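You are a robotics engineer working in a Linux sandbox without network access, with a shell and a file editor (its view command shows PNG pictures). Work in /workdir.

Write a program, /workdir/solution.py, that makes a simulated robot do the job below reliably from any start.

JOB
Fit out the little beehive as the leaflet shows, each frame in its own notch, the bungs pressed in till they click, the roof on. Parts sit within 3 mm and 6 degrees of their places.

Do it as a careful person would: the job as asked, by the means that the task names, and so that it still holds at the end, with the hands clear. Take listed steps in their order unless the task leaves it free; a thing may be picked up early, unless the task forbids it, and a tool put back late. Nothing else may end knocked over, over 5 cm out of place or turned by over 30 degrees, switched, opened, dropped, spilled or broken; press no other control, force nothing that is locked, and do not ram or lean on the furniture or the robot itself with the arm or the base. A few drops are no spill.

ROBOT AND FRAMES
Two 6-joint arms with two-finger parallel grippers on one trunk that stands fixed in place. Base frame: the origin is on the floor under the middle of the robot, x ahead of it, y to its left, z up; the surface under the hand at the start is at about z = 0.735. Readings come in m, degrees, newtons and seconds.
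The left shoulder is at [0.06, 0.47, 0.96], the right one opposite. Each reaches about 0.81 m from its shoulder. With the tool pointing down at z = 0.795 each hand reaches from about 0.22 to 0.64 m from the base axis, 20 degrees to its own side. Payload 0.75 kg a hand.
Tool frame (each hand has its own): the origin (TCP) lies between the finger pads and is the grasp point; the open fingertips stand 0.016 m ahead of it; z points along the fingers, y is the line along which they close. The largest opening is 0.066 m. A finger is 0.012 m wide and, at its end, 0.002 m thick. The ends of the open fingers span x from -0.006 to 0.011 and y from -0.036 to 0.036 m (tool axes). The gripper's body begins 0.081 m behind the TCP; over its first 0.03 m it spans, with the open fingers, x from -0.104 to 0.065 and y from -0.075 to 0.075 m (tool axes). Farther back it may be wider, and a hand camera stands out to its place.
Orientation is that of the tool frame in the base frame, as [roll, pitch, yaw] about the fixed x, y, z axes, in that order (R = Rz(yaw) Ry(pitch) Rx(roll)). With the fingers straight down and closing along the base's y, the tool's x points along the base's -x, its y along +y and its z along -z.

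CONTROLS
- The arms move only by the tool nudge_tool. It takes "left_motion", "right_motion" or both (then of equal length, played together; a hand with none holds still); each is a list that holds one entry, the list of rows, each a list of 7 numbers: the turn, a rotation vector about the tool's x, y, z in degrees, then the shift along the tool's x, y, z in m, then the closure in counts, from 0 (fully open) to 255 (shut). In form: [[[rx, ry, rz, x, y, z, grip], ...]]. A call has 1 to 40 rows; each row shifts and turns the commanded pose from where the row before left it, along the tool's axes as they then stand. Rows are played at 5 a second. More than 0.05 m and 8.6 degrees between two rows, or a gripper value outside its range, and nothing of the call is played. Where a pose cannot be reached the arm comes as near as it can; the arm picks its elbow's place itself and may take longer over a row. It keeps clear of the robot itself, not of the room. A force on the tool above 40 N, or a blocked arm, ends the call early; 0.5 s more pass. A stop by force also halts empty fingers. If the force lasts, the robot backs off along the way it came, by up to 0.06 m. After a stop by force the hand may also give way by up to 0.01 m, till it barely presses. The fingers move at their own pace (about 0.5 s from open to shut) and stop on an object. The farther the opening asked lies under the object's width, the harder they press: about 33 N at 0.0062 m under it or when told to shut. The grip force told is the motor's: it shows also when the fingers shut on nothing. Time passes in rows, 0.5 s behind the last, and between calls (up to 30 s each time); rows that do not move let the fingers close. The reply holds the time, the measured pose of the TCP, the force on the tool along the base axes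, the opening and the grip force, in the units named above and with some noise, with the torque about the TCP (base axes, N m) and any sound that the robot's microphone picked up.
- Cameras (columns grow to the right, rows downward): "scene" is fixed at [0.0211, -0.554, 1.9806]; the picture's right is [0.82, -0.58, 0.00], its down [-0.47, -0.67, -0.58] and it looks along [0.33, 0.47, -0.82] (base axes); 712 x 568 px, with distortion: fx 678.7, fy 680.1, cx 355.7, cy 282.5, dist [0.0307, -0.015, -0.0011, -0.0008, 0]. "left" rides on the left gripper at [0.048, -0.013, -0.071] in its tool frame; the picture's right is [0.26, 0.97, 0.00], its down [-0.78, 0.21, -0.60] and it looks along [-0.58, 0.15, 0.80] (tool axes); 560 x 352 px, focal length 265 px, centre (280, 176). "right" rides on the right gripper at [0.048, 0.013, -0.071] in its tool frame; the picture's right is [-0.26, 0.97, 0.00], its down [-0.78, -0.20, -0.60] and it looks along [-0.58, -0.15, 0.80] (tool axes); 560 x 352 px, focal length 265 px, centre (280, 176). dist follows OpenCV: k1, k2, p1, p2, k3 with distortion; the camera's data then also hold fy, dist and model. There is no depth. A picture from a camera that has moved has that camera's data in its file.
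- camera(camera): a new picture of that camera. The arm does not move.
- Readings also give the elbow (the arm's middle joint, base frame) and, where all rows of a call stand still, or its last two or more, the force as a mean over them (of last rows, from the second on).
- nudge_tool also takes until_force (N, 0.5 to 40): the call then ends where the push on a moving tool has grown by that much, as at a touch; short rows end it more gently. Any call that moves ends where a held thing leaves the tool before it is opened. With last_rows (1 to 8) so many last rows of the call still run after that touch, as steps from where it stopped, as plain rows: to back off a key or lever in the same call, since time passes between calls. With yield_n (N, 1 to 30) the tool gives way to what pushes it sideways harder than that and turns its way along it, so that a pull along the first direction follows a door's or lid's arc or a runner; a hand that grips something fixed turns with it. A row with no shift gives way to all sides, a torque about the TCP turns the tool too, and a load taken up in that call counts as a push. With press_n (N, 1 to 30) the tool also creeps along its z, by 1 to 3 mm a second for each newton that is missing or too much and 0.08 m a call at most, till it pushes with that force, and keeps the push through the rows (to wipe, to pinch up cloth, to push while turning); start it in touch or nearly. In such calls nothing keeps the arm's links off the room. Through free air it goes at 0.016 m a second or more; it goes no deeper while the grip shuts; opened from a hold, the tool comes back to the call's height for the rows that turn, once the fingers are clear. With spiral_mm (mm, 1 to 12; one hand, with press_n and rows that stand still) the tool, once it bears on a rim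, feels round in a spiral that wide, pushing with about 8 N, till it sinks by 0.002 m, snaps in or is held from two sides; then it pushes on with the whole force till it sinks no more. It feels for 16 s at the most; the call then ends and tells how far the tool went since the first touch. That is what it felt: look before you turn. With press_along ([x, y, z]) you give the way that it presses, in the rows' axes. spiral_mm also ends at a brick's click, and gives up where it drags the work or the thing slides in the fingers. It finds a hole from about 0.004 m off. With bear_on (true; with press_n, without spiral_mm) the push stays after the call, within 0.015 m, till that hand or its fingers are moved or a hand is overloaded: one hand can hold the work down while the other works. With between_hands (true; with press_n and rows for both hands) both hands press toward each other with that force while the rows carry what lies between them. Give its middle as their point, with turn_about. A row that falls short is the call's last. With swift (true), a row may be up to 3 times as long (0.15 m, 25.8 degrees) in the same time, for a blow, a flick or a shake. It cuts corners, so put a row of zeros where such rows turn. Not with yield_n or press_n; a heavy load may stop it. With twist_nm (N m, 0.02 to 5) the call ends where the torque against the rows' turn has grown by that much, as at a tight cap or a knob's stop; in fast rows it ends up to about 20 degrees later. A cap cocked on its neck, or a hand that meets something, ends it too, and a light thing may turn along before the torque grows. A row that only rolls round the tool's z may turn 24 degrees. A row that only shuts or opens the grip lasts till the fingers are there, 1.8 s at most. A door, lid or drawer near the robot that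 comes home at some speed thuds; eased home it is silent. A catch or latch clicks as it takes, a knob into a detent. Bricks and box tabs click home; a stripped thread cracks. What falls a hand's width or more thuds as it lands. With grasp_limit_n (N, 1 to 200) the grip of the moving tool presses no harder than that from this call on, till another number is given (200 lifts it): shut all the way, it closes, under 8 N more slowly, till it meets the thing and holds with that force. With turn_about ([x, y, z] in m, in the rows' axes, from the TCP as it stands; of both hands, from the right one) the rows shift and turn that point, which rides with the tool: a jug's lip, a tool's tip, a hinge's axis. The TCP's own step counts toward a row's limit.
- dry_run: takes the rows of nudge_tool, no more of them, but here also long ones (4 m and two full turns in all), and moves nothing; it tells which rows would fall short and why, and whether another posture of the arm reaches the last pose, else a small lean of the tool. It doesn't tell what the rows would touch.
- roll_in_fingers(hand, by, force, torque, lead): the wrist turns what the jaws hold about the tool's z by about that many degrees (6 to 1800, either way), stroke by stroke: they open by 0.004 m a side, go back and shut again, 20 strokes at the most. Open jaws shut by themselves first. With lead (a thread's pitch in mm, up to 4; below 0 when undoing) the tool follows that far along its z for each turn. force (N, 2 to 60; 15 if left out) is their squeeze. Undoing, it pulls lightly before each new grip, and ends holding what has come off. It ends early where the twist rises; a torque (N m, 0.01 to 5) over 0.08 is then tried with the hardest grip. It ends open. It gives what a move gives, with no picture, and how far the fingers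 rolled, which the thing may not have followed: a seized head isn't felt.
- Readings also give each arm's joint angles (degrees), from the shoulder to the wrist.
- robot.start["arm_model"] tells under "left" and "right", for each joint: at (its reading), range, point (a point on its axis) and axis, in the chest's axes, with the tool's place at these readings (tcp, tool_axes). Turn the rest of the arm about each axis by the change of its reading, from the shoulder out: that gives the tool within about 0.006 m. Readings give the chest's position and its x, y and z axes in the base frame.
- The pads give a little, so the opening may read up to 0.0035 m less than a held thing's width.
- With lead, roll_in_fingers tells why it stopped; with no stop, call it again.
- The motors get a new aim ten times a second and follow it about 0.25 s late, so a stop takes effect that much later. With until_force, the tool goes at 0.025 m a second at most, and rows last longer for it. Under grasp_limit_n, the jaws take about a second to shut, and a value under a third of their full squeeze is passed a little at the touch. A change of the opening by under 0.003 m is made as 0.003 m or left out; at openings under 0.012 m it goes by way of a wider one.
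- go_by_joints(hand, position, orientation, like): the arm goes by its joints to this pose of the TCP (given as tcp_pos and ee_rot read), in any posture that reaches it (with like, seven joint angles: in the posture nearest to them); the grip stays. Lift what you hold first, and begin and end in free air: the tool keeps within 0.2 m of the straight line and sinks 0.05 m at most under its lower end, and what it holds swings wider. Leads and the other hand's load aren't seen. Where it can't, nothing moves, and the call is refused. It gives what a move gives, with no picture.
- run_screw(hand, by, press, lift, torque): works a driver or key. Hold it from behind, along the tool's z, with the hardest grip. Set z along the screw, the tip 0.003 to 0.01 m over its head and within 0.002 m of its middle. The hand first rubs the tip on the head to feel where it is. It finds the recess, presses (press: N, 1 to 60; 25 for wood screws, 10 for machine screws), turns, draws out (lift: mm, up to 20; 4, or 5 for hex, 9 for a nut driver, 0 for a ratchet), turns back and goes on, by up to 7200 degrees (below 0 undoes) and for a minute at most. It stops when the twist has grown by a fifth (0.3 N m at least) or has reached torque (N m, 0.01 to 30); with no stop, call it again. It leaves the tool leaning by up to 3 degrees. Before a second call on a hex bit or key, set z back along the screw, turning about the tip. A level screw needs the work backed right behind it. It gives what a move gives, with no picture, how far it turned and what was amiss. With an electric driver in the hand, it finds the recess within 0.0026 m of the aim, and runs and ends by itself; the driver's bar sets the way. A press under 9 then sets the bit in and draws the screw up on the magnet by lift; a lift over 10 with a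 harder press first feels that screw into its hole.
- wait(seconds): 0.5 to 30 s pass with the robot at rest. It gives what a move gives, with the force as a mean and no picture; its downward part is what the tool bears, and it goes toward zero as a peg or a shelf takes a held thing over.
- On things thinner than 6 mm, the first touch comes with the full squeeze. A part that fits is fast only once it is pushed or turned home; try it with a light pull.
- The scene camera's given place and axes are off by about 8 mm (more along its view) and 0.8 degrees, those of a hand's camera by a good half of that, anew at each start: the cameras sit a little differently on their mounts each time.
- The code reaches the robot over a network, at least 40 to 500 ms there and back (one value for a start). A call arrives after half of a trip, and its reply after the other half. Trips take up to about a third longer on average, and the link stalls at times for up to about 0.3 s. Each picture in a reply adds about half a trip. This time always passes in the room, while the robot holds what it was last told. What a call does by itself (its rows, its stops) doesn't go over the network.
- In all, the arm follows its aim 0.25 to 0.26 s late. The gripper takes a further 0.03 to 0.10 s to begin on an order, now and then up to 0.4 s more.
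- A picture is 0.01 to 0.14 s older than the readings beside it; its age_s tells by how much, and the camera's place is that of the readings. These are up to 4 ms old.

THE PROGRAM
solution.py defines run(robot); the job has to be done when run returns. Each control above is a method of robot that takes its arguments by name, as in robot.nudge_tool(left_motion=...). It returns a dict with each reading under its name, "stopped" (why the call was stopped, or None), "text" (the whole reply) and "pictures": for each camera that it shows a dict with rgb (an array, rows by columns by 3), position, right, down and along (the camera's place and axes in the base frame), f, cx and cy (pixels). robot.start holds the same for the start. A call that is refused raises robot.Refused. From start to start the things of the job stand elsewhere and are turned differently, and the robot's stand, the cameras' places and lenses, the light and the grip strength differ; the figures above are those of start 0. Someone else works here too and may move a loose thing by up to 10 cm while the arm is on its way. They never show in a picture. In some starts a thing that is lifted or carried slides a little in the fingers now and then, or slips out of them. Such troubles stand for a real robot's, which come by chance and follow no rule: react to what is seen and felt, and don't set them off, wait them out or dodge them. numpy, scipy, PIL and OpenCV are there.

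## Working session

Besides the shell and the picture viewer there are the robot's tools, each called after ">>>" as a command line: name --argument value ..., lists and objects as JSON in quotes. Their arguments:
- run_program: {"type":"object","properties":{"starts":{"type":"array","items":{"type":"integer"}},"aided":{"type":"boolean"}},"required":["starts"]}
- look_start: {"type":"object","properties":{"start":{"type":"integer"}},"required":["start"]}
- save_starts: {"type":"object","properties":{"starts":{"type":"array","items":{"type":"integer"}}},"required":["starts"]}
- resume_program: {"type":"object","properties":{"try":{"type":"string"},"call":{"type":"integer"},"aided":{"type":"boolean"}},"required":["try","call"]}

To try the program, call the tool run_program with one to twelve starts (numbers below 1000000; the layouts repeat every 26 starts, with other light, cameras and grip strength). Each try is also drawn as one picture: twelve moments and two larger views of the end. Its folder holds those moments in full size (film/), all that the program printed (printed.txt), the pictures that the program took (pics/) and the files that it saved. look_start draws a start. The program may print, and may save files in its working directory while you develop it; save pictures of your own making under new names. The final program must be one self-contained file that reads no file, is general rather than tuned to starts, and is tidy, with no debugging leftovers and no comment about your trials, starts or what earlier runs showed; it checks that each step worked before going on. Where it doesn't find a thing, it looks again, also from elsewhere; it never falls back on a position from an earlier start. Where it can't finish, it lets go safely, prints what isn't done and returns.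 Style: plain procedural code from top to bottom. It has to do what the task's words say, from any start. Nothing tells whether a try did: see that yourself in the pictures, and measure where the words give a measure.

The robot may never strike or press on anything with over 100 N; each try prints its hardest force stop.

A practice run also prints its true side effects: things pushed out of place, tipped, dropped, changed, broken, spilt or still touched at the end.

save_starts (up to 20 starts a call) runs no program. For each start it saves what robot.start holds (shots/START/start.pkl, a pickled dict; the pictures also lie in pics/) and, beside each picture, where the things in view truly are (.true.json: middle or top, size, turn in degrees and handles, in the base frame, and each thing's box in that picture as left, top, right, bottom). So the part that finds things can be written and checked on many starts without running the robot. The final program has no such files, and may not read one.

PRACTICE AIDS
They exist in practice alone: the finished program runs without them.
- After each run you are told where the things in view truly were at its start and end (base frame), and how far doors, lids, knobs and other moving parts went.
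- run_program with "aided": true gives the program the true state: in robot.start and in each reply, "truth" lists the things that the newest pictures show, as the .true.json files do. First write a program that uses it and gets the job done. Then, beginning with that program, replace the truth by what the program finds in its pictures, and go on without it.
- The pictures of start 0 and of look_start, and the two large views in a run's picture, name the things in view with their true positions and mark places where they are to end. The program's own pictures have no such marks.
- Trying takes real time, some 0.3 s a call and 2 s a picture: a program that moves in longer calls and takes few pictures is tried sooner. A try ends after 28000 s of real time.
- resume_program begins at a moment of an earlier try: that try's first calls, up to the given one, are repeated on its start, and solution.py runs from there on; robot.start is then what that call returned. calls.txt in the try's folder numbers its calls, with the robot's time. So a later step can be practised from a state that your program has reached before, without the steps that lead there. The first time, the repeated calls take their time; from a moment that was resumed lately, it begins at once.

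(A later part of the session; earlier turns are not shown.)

```bash
cd /workdir && cat src/g_find.py
```

```text
# ---------------------------------------------------------------- finding the parts

# Hue, how far it may be off, least and most saturation.
TINTS = {'red': (3, 13, 0.38, 1), 'yellow': (52, 11, 0.25, 1), 'brown': (17, 15, 0.22, 1), 'green': (122, 38, 0.14, 1),
         'teal': (183, 43, 0.05, 1), 'wood': (43, 19, 0.04, 0.8), 'white': (0, 180, 0, 0.22), 'metal': (0, 180, 0, 0.26),
         'black': (0, 180, 0, 0.3)}
FRAMES = ('honey', 'foundation', 'brood')
UPRIGHT, ON_FACE, ON_SIDE, ON_HEAD = np.eye(3), turn(1, 90), turn(0, 90), turn(0, 180)
# The ways in which a part can lie, each with the turn about the upright after which it looks the same.
RESTS = {'block': [(UPRIGHT, 180), (ON_FACE, 360), (ON_SIDE, 360), (ON_HEAD, 180)],
         'landing': [(UPRIGHT, 360)],
         'bung': [(UPRIGHT, 1), (ON_FACE, 360), (ON_HEAD, 1), (turn(0, 35), 360)],
         'crown': [(UPRIGHT, 180)], 'roof': [(UPRIGHT, 180)],
         **{kind: [(UPRIGHT, 180)] + [(turn(0, tilt), 360) for tilt in (90, 20, 43, 66, 108)] for kind in (*FRAMES, 'excluder', 'feeder')}}


def corners_of(kind):
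    return np.vstack([corners for _, corners in SOLIDS[kind]]) / 1000


def middle_of(kind):
    return MODELS[kind]['outline'].mean(0)


def resting(kind, R, spots):
    """Poses of a part that is turned by R and lies with its middle over these spots of the ground."""
    offset = -R @ middle_of(kind)
    offset[2] = -(corners_of(kind) @ R[2]).min()
    return pose(R, spots + offset)


def ground(places, *but):
    """The highest points of the standing things over these places."""
    spots, eye = np.c_[places[:, :2], np.full(len(places), 0.6)], np.array([0.5, 0, 60])
    shares = [free_share(model_of(name), apply(inverse(things[name]['pose']), [eye])[0], apply(inverse(things[name]['pose']), spots))
              for name in standing('clutter', *but)]
    return np.c_[places[:, :2], 60 - 59.4 * np.min(shares, 0)]


def spots_around(centre, reach, gap, *but):
    """Spots of the ground within both arms' field, and those right under the centre, where a part may have been caught."""
    x, y = np.meshgrid(np.arange(0.19, 0.78, gap), np.arange(-0.64, 0.64, gap))
    near = np.hypot(x - centre[0], y - centre[1]) < reach
    spots = ground(np.c_[x[near], y[near]], *but)
    under = list(itertools.product((-0.004, 0, 0.004), (-0.004, 0, 0.004), np.arange(0.015, BOARD_TOP - centre[2], -0.005)))
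    spots = np.vstack([spots, centre + np.reshape(under, (-1, 3))])
    return spots[spots[:, 2] < BOARD_TOP + 0.15]


def in_sight(picture, points):
    local = apply(picture['view'], points)
    return (local[..., 2] > 0.02) & ~pixel_values(picture['hidden'], project(picture, local), True)


def colours_at(picture, points):
    return pixel_values(picture['hsv'], project(picture, apply(picture['view'], points)), -1)


def tinted(colours, kind):
    """Which of the colours suit the part's first solid; very bright ones may be washed out."""
    (usual, span, least, most), (hue, saturation, value) = TINTS[SOLIDS[kind][0][0]], colours.T
    saturation = np.minimum(saturation / np.clip((275 - value) / 60, 0.4, 1), 1)
    return (np.abs((hue - usual + 180) % 360 - 180) <= span) & (saturation >= least) & (saturation <= most)


def core_of(kind, T):
    """Points inside the part's first solid."""
    corners = SOLIDS[kind][0][1]
    return apply(T, (corners.min(0) + np.ptp(corners, axis=0) * list(itertools.product((0.2, 0.5, 0.8), repeat=3))) / 1000)


def core_colours(pictures, kind, T, blinds):
    """The colours in which the pictures show the part's first solid."""
    points = core_of(kind, T)
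    return np.vstack([colours_at(picture, points)[in_sight(picture, points) & unscreened(inverse(picture['view'])[:3, 3], points, blinds)]
                      for picture in pictures])


def mean_of(values):
    return values.sum() / max(len(values), 1)


def guesses(picture, kind, rest, period, spots):
    """Poses of a part that rests in this way over these spots, as the picture's colours and edges suggest, with their scores."""
    core, propped = SOLIDS[kind][0][1].mean(0) / 1000, 0.006 * Z * (0.01 < abs(rest[2, 2]) < 0.99)
    spots, model, found = spots[in_sight(picture, spots + Z * middle_of(kind)[2])] + propped, MODELS[kind], []
    for yaw in np.arange(0, period, min(15, 0.9 / np.ptp(corners_of(kind), axis=0).max())):
        poses = resting(kind, turn(2, yaw) @ rest, spots)
        poses = poses[tinted(colours_at(picture, apply(poses, [core])[:, 0]), kind)]
        if len(poses):
            index = shown(picture, model, poses[len(poses) // 2], in_view=False)
            poses = poses[np.argsort(-rough_scores(picture, model, poses, index[::len(index) // 16 + 1], 3))[:150]]
            found += zip(rough_scores(picture, model, poses, index, 2), poses)
    return distinct(found, 4)


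def distinct(scored, count):
    kept = []
    for score, T in sorted(scored, key=lambda one: -one[0])[:600]:
        if len(kept) < count and all(np.linalg.norm(T[:3, 3] - other[:3, 3]) > 0.012 or np.trace(T[:3, :3].T @ other[:3, :3]) < 2.8
                                     for _, other in kept):
            kept.append((score, T))
    return kept


def note_fit(name, fit):
    """Notes where a part lies, not sunk into what it lies on."""
    points = apply(fit['pose'], model_of(name)['points'])
    sunk = min(room_around(points[None], 0, standing('table', 'board'))[0], 0)
    over = np.abs(points.mean(0) - things['hive']['pose'][:3, 3])[:2].max() < 0.13
    things[name]['on hive'] = bool(over and points[:, 2].min() > BOARD_TOP + 0.008)
    things[name].update(pose=shift(-sunk * Z) @ fit['pose'], doubt=fit['doubt'], last=fit['pose'][:3, 3], searches=0)


def lying_fits(name, pictures, spots, count, keep):
    """Fits of a part that lies somewhere over these spots, in its colour and in no other thing's place, the best first."""
    kind, blinds, starts, fits = things[name]['kind'], screens(name), [], []
    for rest, period in RESTS[kind]:
        found = [guess for picture in pictures for guess in guesses(picture, kind, rest, period, spots)]
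        starts += distinct(found, count if rest is UPRIGHT else count // 2)
    for _, T in starts:
        views = [(picture, MODELS[kind], blinds) for picture in pictures if in_sight(picture, apply(T, corners_of(kind))).any()]
        fit = search(views, T, covariance([5, 5, 4], [8, 8, 12], shift(middle_of(kind)) @ pose(T[:3, :3].T)), 1 + 1000 * keep, keep)
        room = room_around(apply(fit['pose'], MODELS[kind]['points'])[None], 0, (name, 'clutter'))[0]
        buried = np.mean(room_around(core_of(kind, fit['pose'])[:, None], 0, (name, 'clutter')) < -0.001)
        if -0.006 < room < 0.006 and buried < 0.2 and mean_of(tinted(core_colours(pictures, kind, fit['pose'], blinds), kind)) > 0.35:
            fits.append(fit)
    return sorted(fits, key=merit, reverse=True)


def spot_part(name, pictures, centre, reach):
    """Looks for a part in the pictures, within reach of centre, and tells whether it was found."""
    fits = lying_fits(name, pictures, spots_around(centre, reach, 0.006, name), 24, 0)
    if fits:
        middle = apply(fits[0]['pose'], [middle_of(things[name]['kind'])])[0]
        fits += lying_fits(name, pictures, spots_around(middle, 0.02, 0.003, name), 4, 2)
    fits = [fit for fit in fits if fit['score'] > 0.55 and fit['count'] > 80]
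    if fits:
        note_fit(name, max(fits, key=merit))
    note('spot', name, len(pictures), *([max(fits, key=merit)] if fits else ['NOT FOUND']))  #D
    return bool(fits)


def spot_held_frames(robot, pictures):
    """Finds the frames and the excluder that stand in the holders of the parts board, and tells them apart by their
    colours in the hands' pictures. Even in glare, the brood frame's bar is the darkest."""
    board = things['board']['pose']
    stands = [('honey', 'frame holder', board @ shift([0.078, y, 0])) for y in 0.187 + 0.052 * np.arange(5)]
    stands.append(('excluder', 'excluder holder', board @ shift([-0.1, -0.185, 0])))
    for number, (_, holder, T) in enumerate(stands):
        put_thing('holder %d' % number, holder, T)
    pictures = pictures + look_over(robot, np.vstack([core_of(usual, T) for usual, _, T in stands[:-1]]), [], 2)
    close, found = [picture for picture in pictures if 'q' in picture], []
    for usual, _, T in stands:
        blinds, options = screens() + [(MODELS[other], U) for other, _, U in stands if U is not T], {}
        colours = core_colours(close, usual, T, blinds)
        for kind in FRAMES if usual in FRAMES else [usual]:
            fit = refine([(picture, MODELS[kind], blinds) for picture in pictures], T, T, covariance([2, 2, 1], 1.5), (5, 5, 3, 2, 2))
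            options[kind] = 3 + mean_of(tinted(colours, kind) + (kind == 'brood') * (200 - colours[:, 2]) / 50), fit
        note('holder', *['%s %.2f %.2f' % (kind, share - 3, fit['score']) for kind, (share, fit) in options.items()])  #D
        if max(fit['score'] for _, fit in options.values()) > 0.5:
            found.append(options)
    names = missing()
    shares = [[options.get(things[name]['kind'], [0])[0] for name in names] for options in found]
    for row, column in zip(*linear_sum_assignment(np.reshape(shares, (-1, len(names))), maximize=True)):
        note_fit(names[column], found[row][things[names[column]]['kind']][1])


def free_hand(robot, hand):
    """Gets the other arm out of this one's way."""
    if not arms[OTHER[hand]]['held']:
        park(robot, OTHER[hand])


def seen_from(picture, points, blinds):
    eye = inverse(picture['view'])[:3, 3]
    seen = in_sight(picture, points) & (np.linalg.norm(points - eye, axis=1) < 0.42)
    seen[seen] = unscreened(eye, points[seen], blinds)
    return seen


def look_over(robot, points, pictures, count, distances=(0.24, 0.33)):
    """Adds pictures, from different sides, of those of the points that the pictures so far show least."""
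    blinds, views = screens(), []
    for hand in HANDS:
        q = viewpoints(hand, points[random.integers(len(points), size=2500)], distances, (50, 85))
        q = q[tool_pose(hand, q)[:, 2, 3] > BOARD_TOP + 0.125][:200]
        for one in q[room_around(*arm_points(hand, q, OPEN)) > 0.02][:120]:
            picture = dict(arms[hand]['open view'], view=inverse(tool_pose(hand, one) @ arms[hand]['camera']))
            views.append((hand, one, seen_from(picture, points, blinds), inverse(picture['view'])[:3, 3]))
    if not views:
        return pictures
    wanted, chosen = 0.3 ** sum((seen_from(picture, points, blinds) for picture in pictures if 'q' in picture), np.zeros(len(points))), []
    seen, eyes = (np.array([view[k] for view in views]) for k in (2, 3))
    worth = np.array([1 - np.abs(q - arms[hand]['q']).sum() / 3000 for hand, q, _, _ in views])
    for _ in range(count):
        best = np.argmax(seen @ wanted * worth)
        chosen.append(views[best][:2])
        wanted, worth = wanted * 0.3 ** seen[best], worth * np.clip(np.linalg.norm(eyes - eyes[best], axis=1) / 0.15, 0.4, 1)
    for hand, q in sorted(chosen, key=lambda view: (view[0], view[1][5])):
        free_hand(robot, hand)
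        arms[hand]['grip'] = OPEN
        travel(robot, hand, q)
        pictures = pictures + [photograph(robot, hand)]
    return pictures


def missing():
    order = ('roof', 'feeder', 'crown', *FRAMES, 'excluder', 'landing', 'block', 'bung')
    return sorted((name for name, thing in things.items() if thing['pose'] is None), key=lambda name: order.index(things[name]['kind']))


def survey(robot, picture):
    """Looks over the whole table and finds the parts."""
    centre = things['hive']['pose'][:3, 3] - 0.1 * X
    spots = spots_around(centre, 0.52, 0.03)
    spots = spots[spots[:, 2] < BOARD_TOP + 0.005]
    pictures = look_over(robot, spots + 0.02 * Z, [picture], 8)
    spot_held_frames(robot, pictures)
    for count in (0, 4, 4):
        if missing():
            pictures = look_over(robot, spots + 0.01 * Z, pictures, count)
        for name in missing():
            spot_part(name, pictures, centre, 1)
    del things['clutter']


def look_for(robot, name):
    """Looks for a part anew, near its last place first, and tells whether it was found."""
    centre, pictures = things[name].get('last', things['hive']['pose'][:3, 3]), []
    for reach, count in ((0.14, 2), (0.14, 2), (0.3, 4), (1, 8)):
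        spots = spots_around(centre, reach, reach ** 0.5 / 25)
        pictures = look_over(robot, spots + 0.015 * Z, pictures, count)
        if spot_part(name, pictures, centre, reach):
            return True
    return False


def sight(picture, name):
    """Fits a standing thing to one more picture."""
    thing = things[name]
    doubt = thing.get('doubt', 0) + covariance(1.2, 0.8, shift(middle_of(thing['kind'])))
    return search([(picture, model_of(name), screens(name))], thing['pose'], doubt, 500, 2)


def notice_changes(picture):
    """Forgets the places of the parts that the picture should show but does not, and tells whether there are any."""
    known = len(standing())
    for name in standing():
        if 'last' in things[name] and not things[name]['on hive'] and np.linalg.norm(apply(picture['view'], [things[name]['pose'][:3, 3]])) < 0.4:
            whole = len(shown(picture, model_of(name), things[name]['pose'], in_view=False))
            if len(shown(picture, model_of(name), things[name]['pose'], screens(name))) > max(25, 0.6 * whole):
                if sight(picture, name)['score'] < 0.35:
                    note('GONE', name, sight(picture, name))  #D
                    things[name]['pose'] = None
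    return len(standing()) < known


def follow_hive(picture):
    """Notes where the hive has got to if it was pushed, and sets the picture's view right by it."""
    T = things['hive']['pose']
    views, wobble = [(picture, MODELS['hive'], screens('hive'))], covariance(0.8, 0.2, inverse(picture['view'] @ T))
    for mm, degrees, tries in ((2, 1, 500), (50, 12, 40000)):
        push = covariance([mm, mm, 0], [0, 0, degrees])
        fit = search(views, T, push + wobble, tries)
        note('hive', mm, 'score %.2f n %d' % (fit['score'], fit['count']), inverse(T) @ fit['pose'])  #D
        if fit['count'] < 150:
            return
        if fit['score'] > 0.55:
            moved = T @ as_pose(push @ np.linalg.solve(push + wobble, as_step(inverse(T) @ fit['pose'])))
            if np.abs(apply(moved - T, corners_of('hive'))).max() > 0.0012:
                note('HIVE MOVED', inverse(T) @ moved)  #D
                for name in standing():
                    if name == 'hive' or things[name].get('on hive'):
                        things[name]['pose'] = moved @ inverse(T) @ things[name]['pose']
            picture['view'] = picture['view'] @ fit['pose'] @ inverse(things['hive']['pose'])
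            return


def confirm(robot, name):
    """Makes sure of a part's place, and of those of its neighbours."""
    thing = things[name]
    if thing['pose'] is not None:
        points = [apply(things[one]['pose'], model_of(one)['points'] + 4 * model_of(one)['outward'])
                  for one in [name] + ['hive'] * thing['on hive']]
        points = np.vstack([some[::len(some) // 60 + 1] for some in points])
        for picture in look_over(robot, points, [], 1, (0.17, 0.26)):
            if thing['on hive']:
                follow_hive(picture)
            fit = sight(picture, name)
            note('confirm', name, fit)  #D
            if fit['score'] > 0.45 and fit['strain'] < 30:
                note_fit(name, fit)
                notice_changes(picture)
            else:
                thing['pose'] = None
    for other in missing():
        searches = things[other].get('searches', 0)
        if searches < (3 if other == name else 1) and not look_for(robot, other):
            things[other]['searches'] = searches + 1
    if thing['pose'] is None:
        raise Trouble('the %s was not found' % name)
```

```bash
cd /workdir && cat src/h_plan.py src/j_job.py
```

```text
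# ---------------------------------------------------------------- choosing grasps and ways

PAD = np.array([0.0032, 0, 0.012])
ABOVE = 0.014
ALONG_BAR = range(-36, 37, 6)
# For each kind: the axis that the fingers close along, the width there, and the points for the pads' middle.
GRIPS = {'block': [(1, 26, [-3, -1.5, 0, 1.5, 3], [0], [38]), (1, 50, [0], [0], [20]), (0, 12, [0], [0], [24, 34])],
         'landing': [(1, 36, [-14.5], [0], [14.5, 15.5]), (0, 10, [-14.5], [-8, 0, 8], [14.5, 15.5])],
         'excluder': [(1, 10, ALONG_BAR, [0], [81, 83.5]), (2, 10.5, [56.5], [-2, 2], [81.75])],
         'feeder': [(1, 14, ALONG_BAR, [0], [80, 81.5]), (2, 10.7, [55.5], [-2, 2], [78.65])],
         'crown': [(1, 14, ALONG_BAR, [0], [19, 21, 23])],
         'roof': [(0, 16, [0], ALONG_BAR, [47, 50, 53])],
         'bung': [(1, 28, [0], [0], [15])],
         **{kind: [(1, 18, ALONG_BAR, [0], [76, 78.5]), (2, 11, [54.5], [-3, 3], [76.5])] for kind in FRAMES}}
grasp_lists = {}


def grasps_of(kind):
    """The poses of the tool on a part, with the width held and a cost for holding it off its middle or by its edge."""
    if kind not in grasp_lists:
        lists = []
        for axis, width, *ranges in GRIPS[kind]:
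            x, y, z, angle, flip = np.array(list(itertools.product(*ranges, range(0, 360, 5), (0, 180)))).T
            across = (turn(2, 90), np.eye(3), turn(0, 90))[axis]
            G = pose(across @ turn(1, angle) @ turn(2, flip), np.c_[x, y, z] / 1000) @ shift(-PAD)
            fit = (flip == 0) | (kind == 'landing' or axis == 2)
            points, pad = hand_points(width / 1000 + 0.004)
            fit[fit] = (distance_to(MODELS[kind], apply(G[fit], points), 0.01) - pad).min(1) > 0.001
            lists.append((G[fit], np.full(fit.sum(), width / 1000), ((x * x + y * y) / 18 ** 2 + (z - z.min()) / 4)[fit]))
        grasp_lists[kind] = [np.concatenate(column) for column in zip(*lists)]
    return grasp_lists[kind]


def likenesses(kind, gap=15):
    """The turns after which a part looks the same."""
    return pose(turn(2, np.arange(0, 360, {'landing': 360, 'bung': gap}.get(kind, 180))))


def berth(base, T, gates, lead=0.0, drops=(0.0,), slack=np.inf, loose=False):
    """A place for a part on the thing base. On its way in, it passes narrow mouths at the heights gates, and it comes
    from lead in front of the place. It may be let go at the heights drops, and slack off the middle at the most.
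    A loose place does not centre the part."""
    return dict(base=base, pose=T, gates=gates, lead=lead, drops=np.array(drops), slack=slack, loose=loose)


def notch(number, kind):
    bar = SOLIDS[kind][0][1][:, 2].min()
    seat = shift(np.array([0, NOTCHES[number][0], 100.2 - bar]) / 1000)
    return berth('hive', seat, (0.117 - seat[2, 3], 0.1 - seat[2, 3], 0.0168), drops=(0, 0.004, 0.007, 0.01))


def berth_pose(place):
    return things[place['base']]['pose'] @ place['pose']


def way_out(name):
    """How high a part has to be lifted till it is clear of what surrounds it."""
    heights = np.arange(0.02, 0.125, 0.005)
    room = room_around(apply(shift(Z * heights[:, None]) @ things[name]['pose'], model_of(name)['points'][::3]), 0, (name,))
    return heights[np.argmax(room > 0.006)]


def backed(P):
    """The tool's pose before it comes down to P, and after it has left."""
    return shift(0.03 * Z - 0.025 * P[..., :3, 2]) @ P


def reach_costs(hand, P, lifted, caution):
    """Joint angles for the tool's poses P, and a cost that is infinite where the way to them is out of reach.
    Caution (0 to 1) leaves a margin for a part that sits otherwise in the fingers than planned."""
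    q = joints_for(hand, np.stack([P, lifted, backed(P)]))
    room = np.minimum(joint_room(q) - 3 * caution, q[..., 2] - 21 - 12 * caution).min(0)
    sight = P[..., 2, :3] @ arms[hand]['camera'][:3, 2]
    cost = 3 * (1 + sight) + 8 / np.maximum(room + 3, 3) + 20 / q[0, ..., 4].clip(1)
    smooth, level = np.ptp(q, axis=0).max(-1) < 60 - 15 * caution, np.abs(P[..., 2, 1]) < 0.72
    return q[0], np.where((room > 0) & smooth & level, cost, np.inf)


def hand_room(name, P, width):
    """The room round the hand, opened so far, while it comes down to each of the tool's poses P."""
    points, pad = hand_points(width)
    room = np.concatenate([room_around(apply(P[first:first + 300], points), pad, (name,), 0.008) for first in range(0, len(P), 300)])
    for higher in (shift(0.012 * Z) @ P, backed(P)):
        near = room > -0.002
        room[near] = np.minimum(room[near], room_around(apply(higher[near], points), pad, (name,), 0.008))
    return room


def room_costs(name, P, widths, cost, caution):
    """Adds to the finite costs for want of room."""
    for width in np.unique(widths):
        chosen = np.isfinite(cost) & (widths == width)
        if chosen.any():
            room = hand_room(name, P[chosen], width) + 0.0015 - 0.003 * caution
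            cost[chosen] += np.where(room > 0, 0.004 / (room.clip(0) + 0.0015), np.inf)
    return cost


def taking(hand, name, T, G, widths, height, caution, roughly=False):
    """For each likeness of the part at T and each grasp: the tool's pose, the joint angles and the cost of taking it."""
    P = (T @ likenesses(things[name]['kind']))[:, None] @ G
    q, cost = reach_costs(hand, P, shift(height * Z) @ P, 0.6 * caution)
    return P, q, cost if roughly else room_costs(name, P, widths + 0.007, cost, 0.6)


def putting(hand, name, place, G, widths, caution, roughly=False):
    """The same for putting it in a place, with the heights at which it is let go as a further, first axis."""
    T = berth_pose(place)
    P = (T @ likenesses(things[name]['kind']))[:, None] @ G
    lifted = shift((place['gates'][0] + ABOVE) * Z - place['lead'] * T[:3, 0]) @ P
    P = shift(place['drops'][:, None, None, None] * Z) @ P
    q, cost = reach_costs(hand, P, np.broadcast_to(lifted, P.shape), caution)
    cost += (place['drops'] - place['drops'][0])[:, None, None] / 0.006
    return P, q, cost if roughly else room_costs(name, P, widths + 0.003, cost, caution)


def table_places(name, rests):
    """Free spots of the table for a part that rests in one of these ways."""
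    kind, count = things[name]['kind'], 3000
    spots = ground(np.c_[random.uniform(0.22, 0.5, count), random.uniform(-0.4, 0.4, count) * random.uniform(0.2, 1, count)], name)
    R = turn(2, random.uniform(0, 360, count)) @ random.choice(rests, count)
    poses = np.array([resting(kind, *pair) for pair in zip(R, spots)])
    level = np.ptp(ground(apply(poses, MODELS[kind]['outline']).reshape(-1, 3), name)[:, 2].reshape(count, -1), axis=1) < 0.001
    room = room_around(apply(poses, surface_points(SOLIDS[kind], 25)), 0, (name, 'table', 'board'))
    free = level & (spots[:, 2] < BOARD_TOP + 0.001) & (room > 0.015)
    return [berth('table', inverse(things['table']['pose']) @ T, (0.006,)) for T in poses[free][:120]]


def spare_places(name):
    """Places where a part can wait for a new grip: on the table, or in a free notch for the one that cannot stand."""
    kind, upside_down = things[name]['kind'], things[name]['pose'][2, 2] < -0.5
    if kind != 'excluder':
        return table_places(name, [R for R, _ in RESTS[kind][:2 if kind == 'block' or upside_down else 1]])
    places = [notch(number, kind) for number in range(len(NOTCHES))]
    return [place for place in places if room_around(apply(berth_pose(place), model_of(name)['points'])[None], 0, (name, 'hive'))[0] > 0.004]


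def leaning(degrees):
    """Leans the tool about its pads, toward one finger."""
    return shift(PAD) @ pose(turn(0, degrees)) @ shift(-PAD)


def moves_of(name, home, caution, lean):
    """Moves that bring a part home or to a place on the way there, or with no home given just lift it, each with its cost."""
    T, height = things[name]['pose'], way_out(name)
    G, widths, costs = grasps_of(things[name]['kind'])
    takes = {hand: taking(hand, name, T, G @ leaning(lean), widths, height, caution) for hand in HANDS}

    def best_move(hand, place, roughly=False):
        P, q, cost = takes[hand]
        k = np.flatnonzero(np.isfinite(cost.min(0)))
        total = costs[k] + cost[:, None, k]
        if place:
            _, end_q, end_cost = putting(hand, name, place, G[k], widths[k], caution, roughly)
            total = total + end_cost.min(0) + np.abs(q[:, None, k] - end_q[0])[..., 3:].sum(-1) / 200
        if not np.isfinite(total).any():
            return np.inf, None
        like, _, best = np.unravel_index(total.argmin(), total.shape)
        grasp = likenesses(things[name]['kind'])[like] @ G[k[best]]
        return total.min(), dict(hand=hand, grasp=grasp, lean=leaning(lean), width=widths[k[best]], place=place)

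    def onward(hand, place, roughly=False):
        k = np.flatnonzero(np.isfinite(ends[hand]))
        cost = taking(hand, name, berth_pose(place), G[k], widths[k], place['gates'][0] + ABOVE, caution, roughly)[2]
        return (ends[hand][k] + cost).min(initial=np.inf)

    moves = [best_move(hand, home) for hand in HANDS]
    if home and min(cost for cost, _ in moves) > 12 and any(np.isfinite(cost).any() for _, _, cost in takes.values()):
        ends = {hand: costs + putting(hand, name, home, G, widths, caution)[2].min((0, 1)) for hand in HANDS}
        places = spare_places(name)
        rough = [min(best_move(hand, place, True)[0] for hand in HANDS) + min(onward(hand, place, True) for hand in HANDS) for place in places]
        for number in np.argsort(rough)[:min(15, np.isfinite(rough).sum())]:
            cost, move = min((best_move(hand, places[number]) for hand in HANDS), key=lambda one: one[0])
            moves.append((cost + min(onward(hand, places[number]) for hand in HANDS) + 2, move))
    return moves


def plan_move(name, home):
    """The next move of a part: the hand, its grasp and lean, the width held, and the place to bring it to."""
    choices = (1, [0]), (0.6, [0]), (0.6, [5, -5]), (0.6, [10, -10]), (0.3, [0, 15, -15])
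    for place, (caution, leans) in itertools.product((home, None), choices):
        cost, move = min((one for lean in leans for one in moves_of(name, place, caution, lean)), key=lambda one: one[0])
        if np.isfinite(cost):
            note('PLAN', name, move['hand'], cost, (caution, leans[0]), things[name]['pose'] @ move['grasp'], move['place'] is home)  #D
            return move
    raise Trouble('neither hand can get at the %s' % name)


def plan_hand_over(hand, home):
    """Joint angles that hold the part upright in the air, and a grasp on it there for the other hand, with the width held."""
    name, other = arms[hand]['held'], OTHER[hand]
    G, widths, costs = grasps_of(things[name]['kind'])
    ends = costs + np.minimum(putting(other, name, home, G, widths, 1)[2].min((0, 1)), 30)
    T = pose(turn(2, random.uniform(0, 360, 1500)), random.uniform([0.26, -0.2, 0.86], [0.5, 0.2, 1.02], (1500, 3)))
    P = T @ inverse(things[name]['in tool'])
    q = joints_for(hand, np.stack([P, P @ shift(-0.05 * Z)]))
    good = np.flatnonzero((joint_room(q).min(0) > 10) & (np.ptp(q, axis=0).max(-1) < 35))[:200]
    options = []
    for k in good[room_around(*arm_points(hand, q[0, good])) > 0.04][:60] if len(good) else ():
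        _, taking_q, cost = taking(other, name, T[k], G, widths, 0.02, 1, True)
        like, grasp = np.unravel_index(np.argsort(cost + ends, None)[:300:3], cost.shape)
        own = arm_points(other, taking_q[like, grasp], widths.max() + 0.022)
        gap = np.minimum(arm_gap(*own, *arm_points(hand, q[:, k], 0.04)), room_around(*own, (name,)))
        total = np.where(gap > 0.015, cost[like, grasp] + ends[grasp] + 0.1 / gap.clip(0.015), np.inf)
        like, grasp = like[total.argmin()], grasp[total.argmin()]
        options.append((total.min(), q[0, k], likenesses(things[name]['kind'])[like] @ G[grasp], widths[grasp]))
    cost, *plan = min(options, key=lambda option: option[0], default=[np.inf])
    note('HAND OVER', len(good), len(options), cost, *plan)  #D
    return plan if np.isfinite(cost) else None


def leaflet():
    """The leaflet's steps in their order, each with its parts, and each part with its kind and its place."""
    frames = [('honey', 4), ('foundation', 3), ('brood', 2), ('foundation', 1), ('honey', 0)]
    return [[('entrance block', 'block', berth('hive', shift([-0.07255, 0, 0.0218]), (0.018,), lead=0.012)),
             ('landing board', 'landing', berth('hive', shift([-0.105, 0, 0.0118]), (0.013,), lead=0.012))],
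            [('frame %d' % (number + 1), kind, notch(number, kind)) for kind, number in frames],
            [('queen excluder', 'excluder', notch(5, 'excluder')), ('feeder', 'feeder', notch(6, 'feeder'))],
            [('crown board', 'crown', berth('hive', shift([0, 0, 0.1128]), (0.0045,)))],
            [(name, 'bung', berth('crown board', shift([0, y, 0.0036]), (0.012,), drops=(0.004,), slack=0.0014))
             for name, y in (('first bung', 0.0695), ('second bung', -0.0695))],
            [('roof', 'roof', berth('hive', shift([0, 0, 0.1098]), (0.033, 0.009), drops=(0.0018,), slack=0.0014, loose=True))]]

# ---------------------------------------------------------------- the job

def is_home(name, home):
    """Whether a part sits in its place; for a bung, whether it stands in its hole. No part can sink below its seat."""
    kind = things[name]['kind']
    offsets = inverse(berth_pose(home)) @ things[name]['pose'] @ likenesses(kind, 1)
    miss = apply(offsets[0], [middle_of(kind)])[0] - middle_of(kind)
    aside, angle = np.hypot(*miss[:2]), apart(np.eye(4), offsets)[1].min()
    if np.linalg.norm(miss) < 0.02: note('MISS', name, miss * 1000, angle)  #D
    if kind == 'bung':
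        return aside < 0.004 and abs(miss[2]) < 0.01 and angle < 17
    return np.hypot(aside, 0.85 * max(miss[2], 0)) < (0.0025 if kind in ('crown', 'roof') else 0.003) and miss[2] > -0.007 and angle < 5


def holder():
    return next((hand for hand, arm in arms.items() if arm['held']), None)


def handiest(hand, places):
    """The place that suits the present grip best, or None if it allows none of them."""
    costs = [way_in(hand, place)[0] for place in places]
    return places[np.argmin(costs)] if np.isfinite(costs).any() else None


def set_down(robot, hand, planned, home):
    """Puts the held part in the planned place if its grip allows, or else finds another place or another grip for it."""
    name = arms[hand]['held']
    place = (planned and handiest(hand, [planned])) or handiest(hand, [home]) or handiest(hand, spare_places(name))
    if place:
        put(robot, hand, place)
    elif not hand_over(robot, hand, home):
        lay_aside(robot, hand)


def lay_aside(robot, hand):
    """Lowers the held part by feel onto a free spot of the table, in whatever way the grip allows, and lets it go."""
    name = arms[hand]['held']
    steady, hanging = [R for R, _ in RESTS[things[name]['kind']][:2]], [ON_HEAD @ things[name]['in tool'][:3, :3]]
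    place = handiest(hand, table_places(name, steady)) or handiest(hand, table_places(name, hanging))
    if place is None:
        raise Trouble('the %s cannot be put down with this grip' % name)
    goal = things['table']['pose'] @ way_in(hand, place)[1] @ inverse(things[name]['in tool'])
    note('LAY ASIDE', name, goal)  #D
    free_hand(robot, hand)
    travel(robot, hand, joints_for(hand, shift(0.03 * Z) @ goal))
    hover(robot, hand, shift(0.018 * Z) @ goal)
    lower(robot, hand, shift(-0.002 * Z) @ goal)
    let_go(robot, hand)


def recover(robot):
    """After a step that went wrong: notes a part that has slipped out, and draws the hands back from what they are near."""
    note_readings(robot.wait(seconds=1))
    for hand in sorted(HANDS, key=lambda hand: hand == holder()):
        arm, name = arms[hand], arms[hand]['held']
        if name:
            T = tool_pose(hand) @ things[name]['in tool']
            things[name].update(pose=T, last=T[:3, 3])
            if arm['width'] < 0.003:
                print('The %s slipped out of the fingers.' % name)
                things[name]['pose'] = arm['held'] = None
        for _ in range(7):
            if clearance(hand, arm['q'][None])[0] > 0.012:
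                break
            if joint_room(joints_for(hand, shift(0.02 * Z) @ tool_pose(hand))) > 0:
                lift(robot, hand, 0.02)
            else:
                follow(robot, hand, eased(arm['q'], raised(hand, arm['q'], 0.02), hand), True)


def persist(robot, step, tries):
    """Repeats a step till it tells that its work is done, with a recovery after each trouble."""
    troubled = False
    for _ in range(tries):
        try:
            if troubled:
                recover(robot)
            troubled = False
            if step():
                return True
        except (Trouble, ValueError, robot.Refused) as trouble:
            print('Trying again: %s.' % trouble)
            note('TROUBLE', trouble)  #D
            troubled = True
    return False


def advance(robot, name, home):
    """Makes the next move with a part, and tells whether the part is seen to be in its place."""
    planned = None
    if not holder():
        confirm(robot, name)
        if things[name]['on hive'] and not is_home(name, home):
            confirm(robot, name)
        if is_home(name, home):
            if things[name]['kind'] == 'bung':
                press_home(robot, name, home)
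            return True
        move = plan_move(name, home)
        planned = move['place']
        take(robot, name, **move)
    set_down(robot, holder(), planned, home)
    return False


def get_ready(robot):
    for hand in HANDS:
        park(robot, hand)
    picture = find_hive(robot)
    for hand in HANDS:
        calibrate_arm(robot, hand)
        park(robot, hand)
    for name, kind, _ in sum(leaflet(), []):
        put_thing(name, kind, None)
    survey(robot, picture)
    return True


def withdraw(robot):
    """Lays aside what a hand still holds and takes both hands clear."""
    if holder():
        recover(robot)
    if holder():
        lay_aside(robot, holder())
    for hand in HANDS:
        park(robot, hand)
    return True


def do_step(robot, parts, left):
    """Fits the parts of one step; one that gives too much trouble waits till the others are out of its way."""
    for name, _, home in 3 * parts:
        if name in left and not holder():
            if persist(robot, lambda: advance(robot, name, home), 10):
                left.remove(name)
                checkpoint()  #D
            else:
                persist(robot, lambda: withdraw(robot), 3)
    return not any(name in left for name, _, _ in parts)


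def run(robot):
    start_arms(robot)
    left = [name for name, _, _ in sum(leaflet(), [])]
    if persist(robot, lambda: get_ready(robot), 3):
        checkpoint()  #D
        for parts in leaflet():
            if not do_step(robot, parts, left):
                break
    persist(robot, lambda: withdraw(robot), 3)
    print('Not done: %s.' % ', '.join(left) if left else 'The hive is fitted out.')
```

```bash
cd /workdir && cat src/i_move.py; cat x13.py x13a.py
```

```text
# ---------------------------------------------------------------- taking and putting

def pad_of(T):
    return apply(T, [PAD])[0]


def motions_of(hand, point):
    """How a point of the tool shifts and turns in the room for a degree of each joint."""
    return np.kron(np.eye(2), tool_pose(hand)[:3, :3]) @ derivative(lambda q: tool_pose(hand, q) @ shift(point), arms[hand]['q'])


def creep(robot, hand, point, move, twist):
    """Moves a point of the tool a little, mainly down, without turning back shoulder or elbow, which have much play."""
    scale = spread([0.15, 0.15, 0.4], 0.4)
    least = np.array([-np.inf, -12 * move[2], -12 * move[2], -np.inf, -np.inf, -np.inf])
    step = lsq_linear(np.vstack([motions_of(hand, point) / scale[:, None], np.eye(6)]), np.r_[np.r_[move, twist] / scale, np.zeros(6)],
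                      (least, np.inf)).x
    if not send(robot, hand, [arms[hand]['command'] + step]):
        raise Trouble('the %s arm was stopped' % hand)


def hover(robot, hand, P):
    """Goes straight to P and ends with the joints' play taken up downward, so that the tool can creep down from there."""
    for _ in range(3):
        path = straight(hand, tool_pose(hand), P, 0.008)
        higher = path - np.outer(np.linspace(0, 1, len(path) + 1)[1:], [0, 0.7, 0.7, 0, -1.4, 0])
        free = follow(robot, hand, np.clip(np.vstack([higher, (higher[-1] + path[-1]) / 2, path[-1]]), LOWEST, HIGHEST))
        error = pad_of(tool_pose(hand)) - pad_of(P)
        if not free or error[2] > 0.012:
            raise Trouble('the %s arm was held up' % hand)
        if np.hypot(*error[:2]) < 0.003 and error[2] > -0.008:
            return
        note('hover again', error * 1000)  #D


def lower(robot, hand, goal, point=PAD, mouth=0.0, snug=False):
    """Creeps down to goal, keeping a point of the tool over its place, and most slowly at the height of the mouth. Under
    a snug mouth, which guides the part, it steers gently. It stops early at a touch. Returns the height that is left."""
    arm, owed = arms[hand], 0
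    while True:
        now = tool_pose(hand)
        error, twist = apply(goal - now, [point])[0], as_step(goal @ inverse(now))[3:]
        TRACE.append(np.r_[error * 1000, np.degrees(np.linalg.norm(twist)), owed * 1000, arm['force'][2]])  #D
        height, friction = -error[2], 2.1 / max(lever_of(hand, arm['q']), 0.2)
        if height < 0.0007 or owed > 0.018 or (owed > 0.003 and arm['force'][2] > friction + 2):
            trace()  #D
            return height
        if snug and height < mouth:
            sideways, down, twist = np.clip(0.5 * error[:2], -0.0005, 0.0005), 0.003, 0 * twist
        else:
            sideways, down = np.clip(0.8 * error[:2], -0.003, 0.003), np.clip(0.3 * abs(height - mouth) + 0.0012, 0.0015, 0.004)
        down = min(down, height + 0.001)
        creep(robot, hand, point, np.r_[sideways, -down], 0.3 * twist)
        owed = max(0, owed + down + apply(tool_pose(hand) - now, [point])[0, 2])


def centre(robot, hand, goal, steps):
    """Shifts the held part sideways, in so many steps at the most, till it hangs over where it is with the tool at goal.
    Returns how far off it stays."""
    point = things[arms[hand]['held']]['in tool'][:3, 3]
    for count in itertools.count():
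        error = apply(goal - tool_pose(hand), [point])[0] * [1, 1, 0]
        note('centre', error * 1000)  #D
        if np.linalg.norm(error) < 0.0009 or count == steps:
            return np.linalg.norm(error)
        creep(robot, hand, point, 0.7 * error, np.zeros(3))


def lift(robot, hand, height):
    """Raises the tool straight up, and adds to the command while the soft joints leave it short of that height."""
    arm, path = arms[hand], straight(hand, tool_pose(hand), shift(height * Z) @ tool_pose(hand), 0.006)
    free = follow(robot, hand, path, True)
    for _ in range(3):
        if free and (tool_pose(hand, path[-1]) - tool_pose(hand))[2, 3] > 0.004:
            note('lift short', (tool_pose(hand, path[-1]) - tool_pose(hand))[2, 3] * 1000)  #D
            free = send(robot, hand, [arm['command'] + path[-1] - arm['q']])
    if not free:
        raise Trouble('the %s arm was stopped while lifting' % hand)


def opening_for(name, P, width, gaps):
    """The widest of these openings that has room."""
    return min(next((width + gap for gap in gaps if hand_room(name, P[None], width + gap)[0] > 0.0025), width + gaps[-1]), OPEN)


def measure_held(pictures, hand):
    """Finds how the part sits in the fingers."""
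    name, tool = arms[hand]['held'], tool_pose(hand)
    thing, views = things[name], [(picture, model_of(name), screens(name)) for picture in pictures]
    fit, slid = (search(views, tool @ thing['in tool'], covariance(mm, degrees, inverse(thing['in tool']) @ shift(PAD)))
                 for mm, degrees in ((1.5, [1.5, 3, 1.5]), ([6, 1.5, 6], [2, 15, 2])))
    if 0.8 * merit(slid) > merit(fit):
        fit = slid
    note('held', name, len(pictures), 'score %.2f n %d' % (fit['score'], fit['count']), shift(-PAD) @ inverse(tool) @ fit['pose'] @ inverse(thing['in tool']) @ shift(PAD), 'width %.1f' % (arms[hand]['width'] * 1000), 'SLID' * (fit is slid))  #D
    if fit['score'] < 0.4 or arms[hand]['width'] < 0.003:
        raise Trouble('the %s is not seen in the fingers' % name)
    poses = fit['pose'] @ likenesses(thing['kind'], 1)
    thing['in tool'] = inverse(tool) @ poses[apart(tool @ thing['in tool'], poses)[1].argmin()]


def take(robot, name, hand, grasp, width, lean=np.eye(4), **_):
    """Grips a part where it stands, or where the other hand holds it, and lifts it clear."""
    arm, other, thing = arms[hand], OTHER[hand], things[name]
    P = thing['pose'] @ grasp @ lean
    free_hand(robot, hand)
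    arm['grip'] = opening_for(name, P, width, (0.022, 0.016, 0.012, 0.009, 0.007))
    travel(robot, hand, joints_for(hand, backed(P)))
    picture = photograph(robot, hand)
    fit = sight(picture, name)
    note('before', name, fit, inverse(thing['pose']) @ fit['pose'], 'opening', arm['grip'])  #D
    if fit['score'] < 0.45 or fit['strain'] > 30:
        thing['pose'] = None
        raise Trouble('the %s is no longer there' % name)
    note_fit(name, fit)
    if notice_changes(picture):
        raise Trouble('something near the %s has moved' % name)
    P, height = thing['pose'] @ grasp @ lean, way_out(name)
    for _ in range(3):
        hover(robot, hand, shift(ABOVE * Z) @ P)
        if lower(robot, hand, shift(0.0005 * Z) @ P) < 0.003:
            break
        lift(robot, hand, ABOVE)
    else:
        raise Trouble('the fingers did not get down to the %s' % name)
    set_grip(robot, hand, 0)
    note('closed', arm['width'], width)  #D
    if not -0.0045 < arm['width'] - width < 0.003:
        set_grip(robot, hand, opening_for(name, P, width, (0.016, 0.012, 0.007)))
        raise Trouble('the fingers did not close on the %s' % name)
    if arms[other]['held']:
        set_grip(robot, other, 0.04)
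        follow(robot, other, straight(other, tool_pose(other), tool_pose(other) @ shift(-0.05 * Z), 0.008))
    arm['held'], arms[other]['held'] = name, None
    thing.update({'in tool': inverse(grasp), 'width': width, 'on hive': False})
    lift(robot, hand, height)
    measure_held([photograph(robot, hand)], hand)


def watch(robot, hand, goal, base):
    """Brings the other hand's camera to where it sees from the side how the held part goes onto base, if it can."""
    other, name = OTHER[hand], arms[hand]['held']
    stages = [(model_of(name), tool @ things[name]['in tool'], tool) for tool in (tool_pose(hand), goal)]
    stages.append((model_of(base), things[base]['pose'], goal))
    coming = joints_for(hand, np.array([goal, backed(goal)]))
    q = viewpoints(other, pad_of(tool_pose(hand) + goal) / 2 - 0.02 * Z, (0.19, 0.34), (20, 55), 12000)[:600]
    q = q[clearance(other, q, OPEN, coming) > 0.02][:120]
    scores = np.ones(len(q))
    for number, camera in enumerate(tool_pose(other, q) @ arms[other]['camera']):
        for model, T, tool in stages:
            picture = dict(arms[other]['open view'], view=inverse(camera))
            picture['hidden'] = picture['hidden'] | mask_of(picture, finger_solids(arms[hand]['width']) + HAND_BODY, tool)
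            scores[number] *= len(shown(picture, model, T, screens(name, base) + [(model_of(name), tool @ things[name]['in tool']),
                                                                                  stages[2][:2]]))
        scores[number] *= 0.1 + (camera[:3, 2] @ goal[:3, 1]) ** 2
    note('watch', len(q), *([tool_pose(other, q[scores.argmax()]) @ arms[other]['camera']] if len(q) else []))  #D
    if scores.any():
        arms[other]['grip'] = OPEN
        travel(robot, other, q[scores.argmax()])
    return scores.any()


def base_in(picture, base):
    """The pose in which the picture shows the thing that a part is to go on, or None if it does not show well enough."""
    for _ in range(2):
        T = things[base]['pose']
        doubt = covariance(0.8, 0.25, inverse(picture['view'] @ T)) + covariance([0.7, 0.7, 0], [0, 0, 0.3])
        fit = refine([(picture, model_of(base), screens(base))], T, T, doubt, (6, 4, 3, 2, 2))
        note('base', 'score %.2f n %d strain %.1f' % (fit['score'], fit['count'], fit['strain']), inverse(T) @ fit['pose'])  #D
        if fit['count'] < 100:
            break
        if fit['score'] > 0.45:
            return fit['pose']
        follow_hive(dict(picture))
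    return None


def aim(robot, hand, watched, base, seat):
    """Looks at the held part and at the thing base that it is to go on; returns the tool's pose that seats it."""
    own = photograph(robot, hand)
    side = photograph(robot, OTHER[hand]) if watched else None
    in_side = base_in(side, base) if watched else None
    in_own = base_in(own, base) if base != 'table' else None
    if watched and in_side is None and in_own is None:
        raise Trouble('the %s is not seen where it was' % base)
    T = things[base]['pose'] if in_own is None else in_own
    if in_side is None:
        measure_held([own], hand)
    else:
        side['view'] = side['view'] @ in_side @ inverse(T)
        measure_held([side] if in_own is None else [side, own], hand)
    return T @ seat @ inverse(things[arms[hand]['held']]['in tool'])


def heights_over(hand, goal):
    """How far the held part's corners are above where they are with the tool at goal."""
    thing = things[arms[hand]['held']]
    return apply(tool_pose(hand) - goal, apply(thing['in tool'], corners_of(thing['kind'])))[:, 2]


def back_off(robot, hand):
    P = tool_pose(hand)
    path = np.concatenate([between(P, shift(0.012 * Z) @ P, 3), between(shift(0.012 * Z) @ P, backed(P), 4)])
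    follow(robot, hand, np.clip(joints_for(hand, path), LOWEST, HIGHEST), True)


def let_go(robot, hand):
    """Opens the fingers as far as there is room and draws the hand back."""
    arm, P = arms[hand], tool_pose(hand)
    name = arm['held']
    thing = things[name]
    thing.update(pose=P @ thing['in tool'], last=(P @ thing['in tool'])[:3, 3], doubt=covariance([2, 2, 5], 3))
    set_grip(robot, hand, opening_for(name, shift(-0.002 * Z) @ P, thing['width'], (0.012, 0.009, 0.007, 0.005, 0.004)))
    arm['held'] = None
    back_off(robot, hand)


def way_in(hand, place):
    """With the present grip: the cost of putting the held part in a place, its seat there, and the height to let it go at."""
    name = arms[hand]['held']
    thing = things[name]
    _, q, cost = putting(hand, name, place, inverse(thing['in tool'])[None], np.array([thing['width']]), 0)
    cost += np.abs(q - arms[hand]['q']).sum(-1) / 500
    drop, like, _ = np.unravel_index(cost.argmin(), cost.shape)
    return cost.min(), place['pose'] @ likenesses(thing['kind'])[like], place['drops'][drop]


def put(robot, hand, place):
    """Carries the held part to a place, lowers it through one narrow mouth after the other, and lets it go."""
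    name, base, gates = arms[hand]['held'], place['base'], list(place['gates'])
    thing, front = things[name], -place['lead'] * berth_pose(place)[:3, 0]
    _, seat, _ = way_in(hand, place)
    goal = things[base]['pose'] @ seat @ inverse(thing['in tool'])
    free_hand(robot, hand)
    travel(robot, hand, joints_for(hand, shift((gates[0] + ABOVE) * Z + front) @ goal))
    watched = base != 'table' and watch(robot, hand, goal, base)
    goal = aim(robot, hand, watched, base, seat)
    for attempt in range(6):
        cost, _, drop = way_in(hand, place)
        if not np.isfinite(cost):
            raise Trouble('the %s has slid in the fingers' % name)
        goal = shift(random.normal(size=3) * [1, 1, 0] * 0.0003 * max(attempt - 1, 0)) @ goal
        hover(robot, hand, shift((gates[0] + 0.012) * Z + 0.1 * front) @ goal)
        while gates:
            end = gates[0] - 0.008 if gates[1:] else drop or -0.002
            leading = apply(thing['in tool'], [(place['gates'][0] - gates[0]) * Z])[0]
            lower(robot, hand, shift(end * Z) @ goal, leading, gates[0] - 0.002 - end, not (gates[1:] or place['loose']))
            goal = aim(robot, hand, watched, base, seat)
            heights = heights_over(hand, goal)
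            note('gate', gates[0], 'end', end, 'heights %.1f %.1f' % (heights.min() * 1000, heights.max() * 1000), inverse(goal @ thing['in tool']) @ tool_pose(hand) @ thing['in tool'])  #D
            if heights.max() > max(end, 0) + np.clip((gates[0] - end) / 2, 0.003, 0.005):
                break
            if not gates[1:] and centre(robot, hand, goal, 5 * place['loose']) > place['slack'] + 0.0002 * attempt:
                break
            del gates[0]
        else:
            note('seated', name, 'drop', drop, 'attempt', attempt)  #D
            let_go(robot, hand)
            return thing.update({'pose': things[base]['pose'] @ seat, 'on hive': base != 'table'})
        if place['loose']:
            gates = list(place['gates'])
        lift(robot, hand, max(0.008, gates[0] + 0.008 - heights.min()))
    raise Trouble('the %s does not go into its place' % name)


def hand_over(robot, hand, home):
    """Passes the held part to the other hand for a better grip, and tells whether a way to do so was found."""
    name, plan = arms[hand]['held'], plan_hand_over(hand, home)
    if plan:
        free_hand(robot, hand)
        travel(robot, hand, plan[0])
        measure_held([photograph(robot, hand)], hand)
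        things[name].update(pose=tool_pose(hand) @ things[name]['in tool'], doubt=covariance(2, 2))
        take(robot, name, OTHER[hand], *plan[1:])
    return bool(plan)


def clicks():
    return sum('snap' in sound or 'click' in sound for sound in sounds)


def press(robot, hand, spot, force):
    """Comes down on the tool's pose spot and pushes, by steps, till something clicks or this force is reached.
    Returns the height of the first touch."""
    arm, heard = arms[hand], clicks()
    hover(robot, hand, shift(0.018 * Z) @ spot)
    height, start = lower(robot, hand, spot), tool_pose(hand)
    for _ in range(14):
        now, motions = tool_pose(hand), motions_of(hand, PAD)
        error, twist = pad_of(start) - pad_of(now), as_step(start @ inverse(now))[3:]
        push = -3 * motions[2] * np.degrees(1) ** 2 / STIFFNESS
        free = send(robot, hand, [arm['command'] + push + np.linalg.solve(motions, np.r_[0.3 * error[:2], 0, 0.4 * twist])])
        if not free or clicks() > heard or arm['force'][2] > force or np.linalg.norm(arm['force']) > 33:
            break
    note('press', force, arm['force'], sounds[-1], 'height %.1f' % (height * 1000))  #D
    lift(robot, hand, 0.025)
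    return height


def press_home(robot, name, home):
    """Presses a bung in with the fingertips, on either side in turn, as it goes in askew."""
    G, widths, _ = grasps_of('bung')
    options = [(hand, *putting(hand, name, home, G, widths, 0.6)) for hand in HANDS]
    hand, P, _, cost = min(options, key=lambda option: option[3].min())
    P = P.reshape(-1, 4, 4)[cost.argmin()]
    tip = min(apply(P, FINGER_POINTS * [1, 0, 1]), key=lambda point: point[2])
    top = berth_pose(home)[:3, 3] + corners_of('bung')[:, 2].max() * Z
    spots = itertools.cycle([shift(top - tip + side * np.cross(Z, P[:3, 1])) @ P for side in (0.006, -0.006)])
    free_hand(robot, hand)
    arms[hand]['grip'] = 0.012
    travel(robot, hand, joints_for(hand, backed(shift(top - tip) @ P)))
    heard = clicks()
    for force in (13, 24, 27, 30, 30, 30):
        if clicks() == heard:
            press(robot, hand, next(spots), force)
    heights = [press(robot, hand, next(spots), 21) for _ in range(2)]
    if clicks() == heard and max(heights) > 0.001:
        things[name]['pose'] = None
        raise Trouble('the %s does not click in' % name)

def run(robot):
    robot = Spy(robot); resume(CK); note_readings(robot.wait(seconds=.5))
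    left = list(NAMES)
    try:
        do_step(robot, [p for n in NAMES for p in homes() if p[0] == n], left); print('left', left); persist(robot, lambda: withdraw(robot), 3)
    finally: dump()
CK = '/workdir/runs/038_start27/ck159.pkl'; NAMES = ['queen excluder', 'feeder']
```

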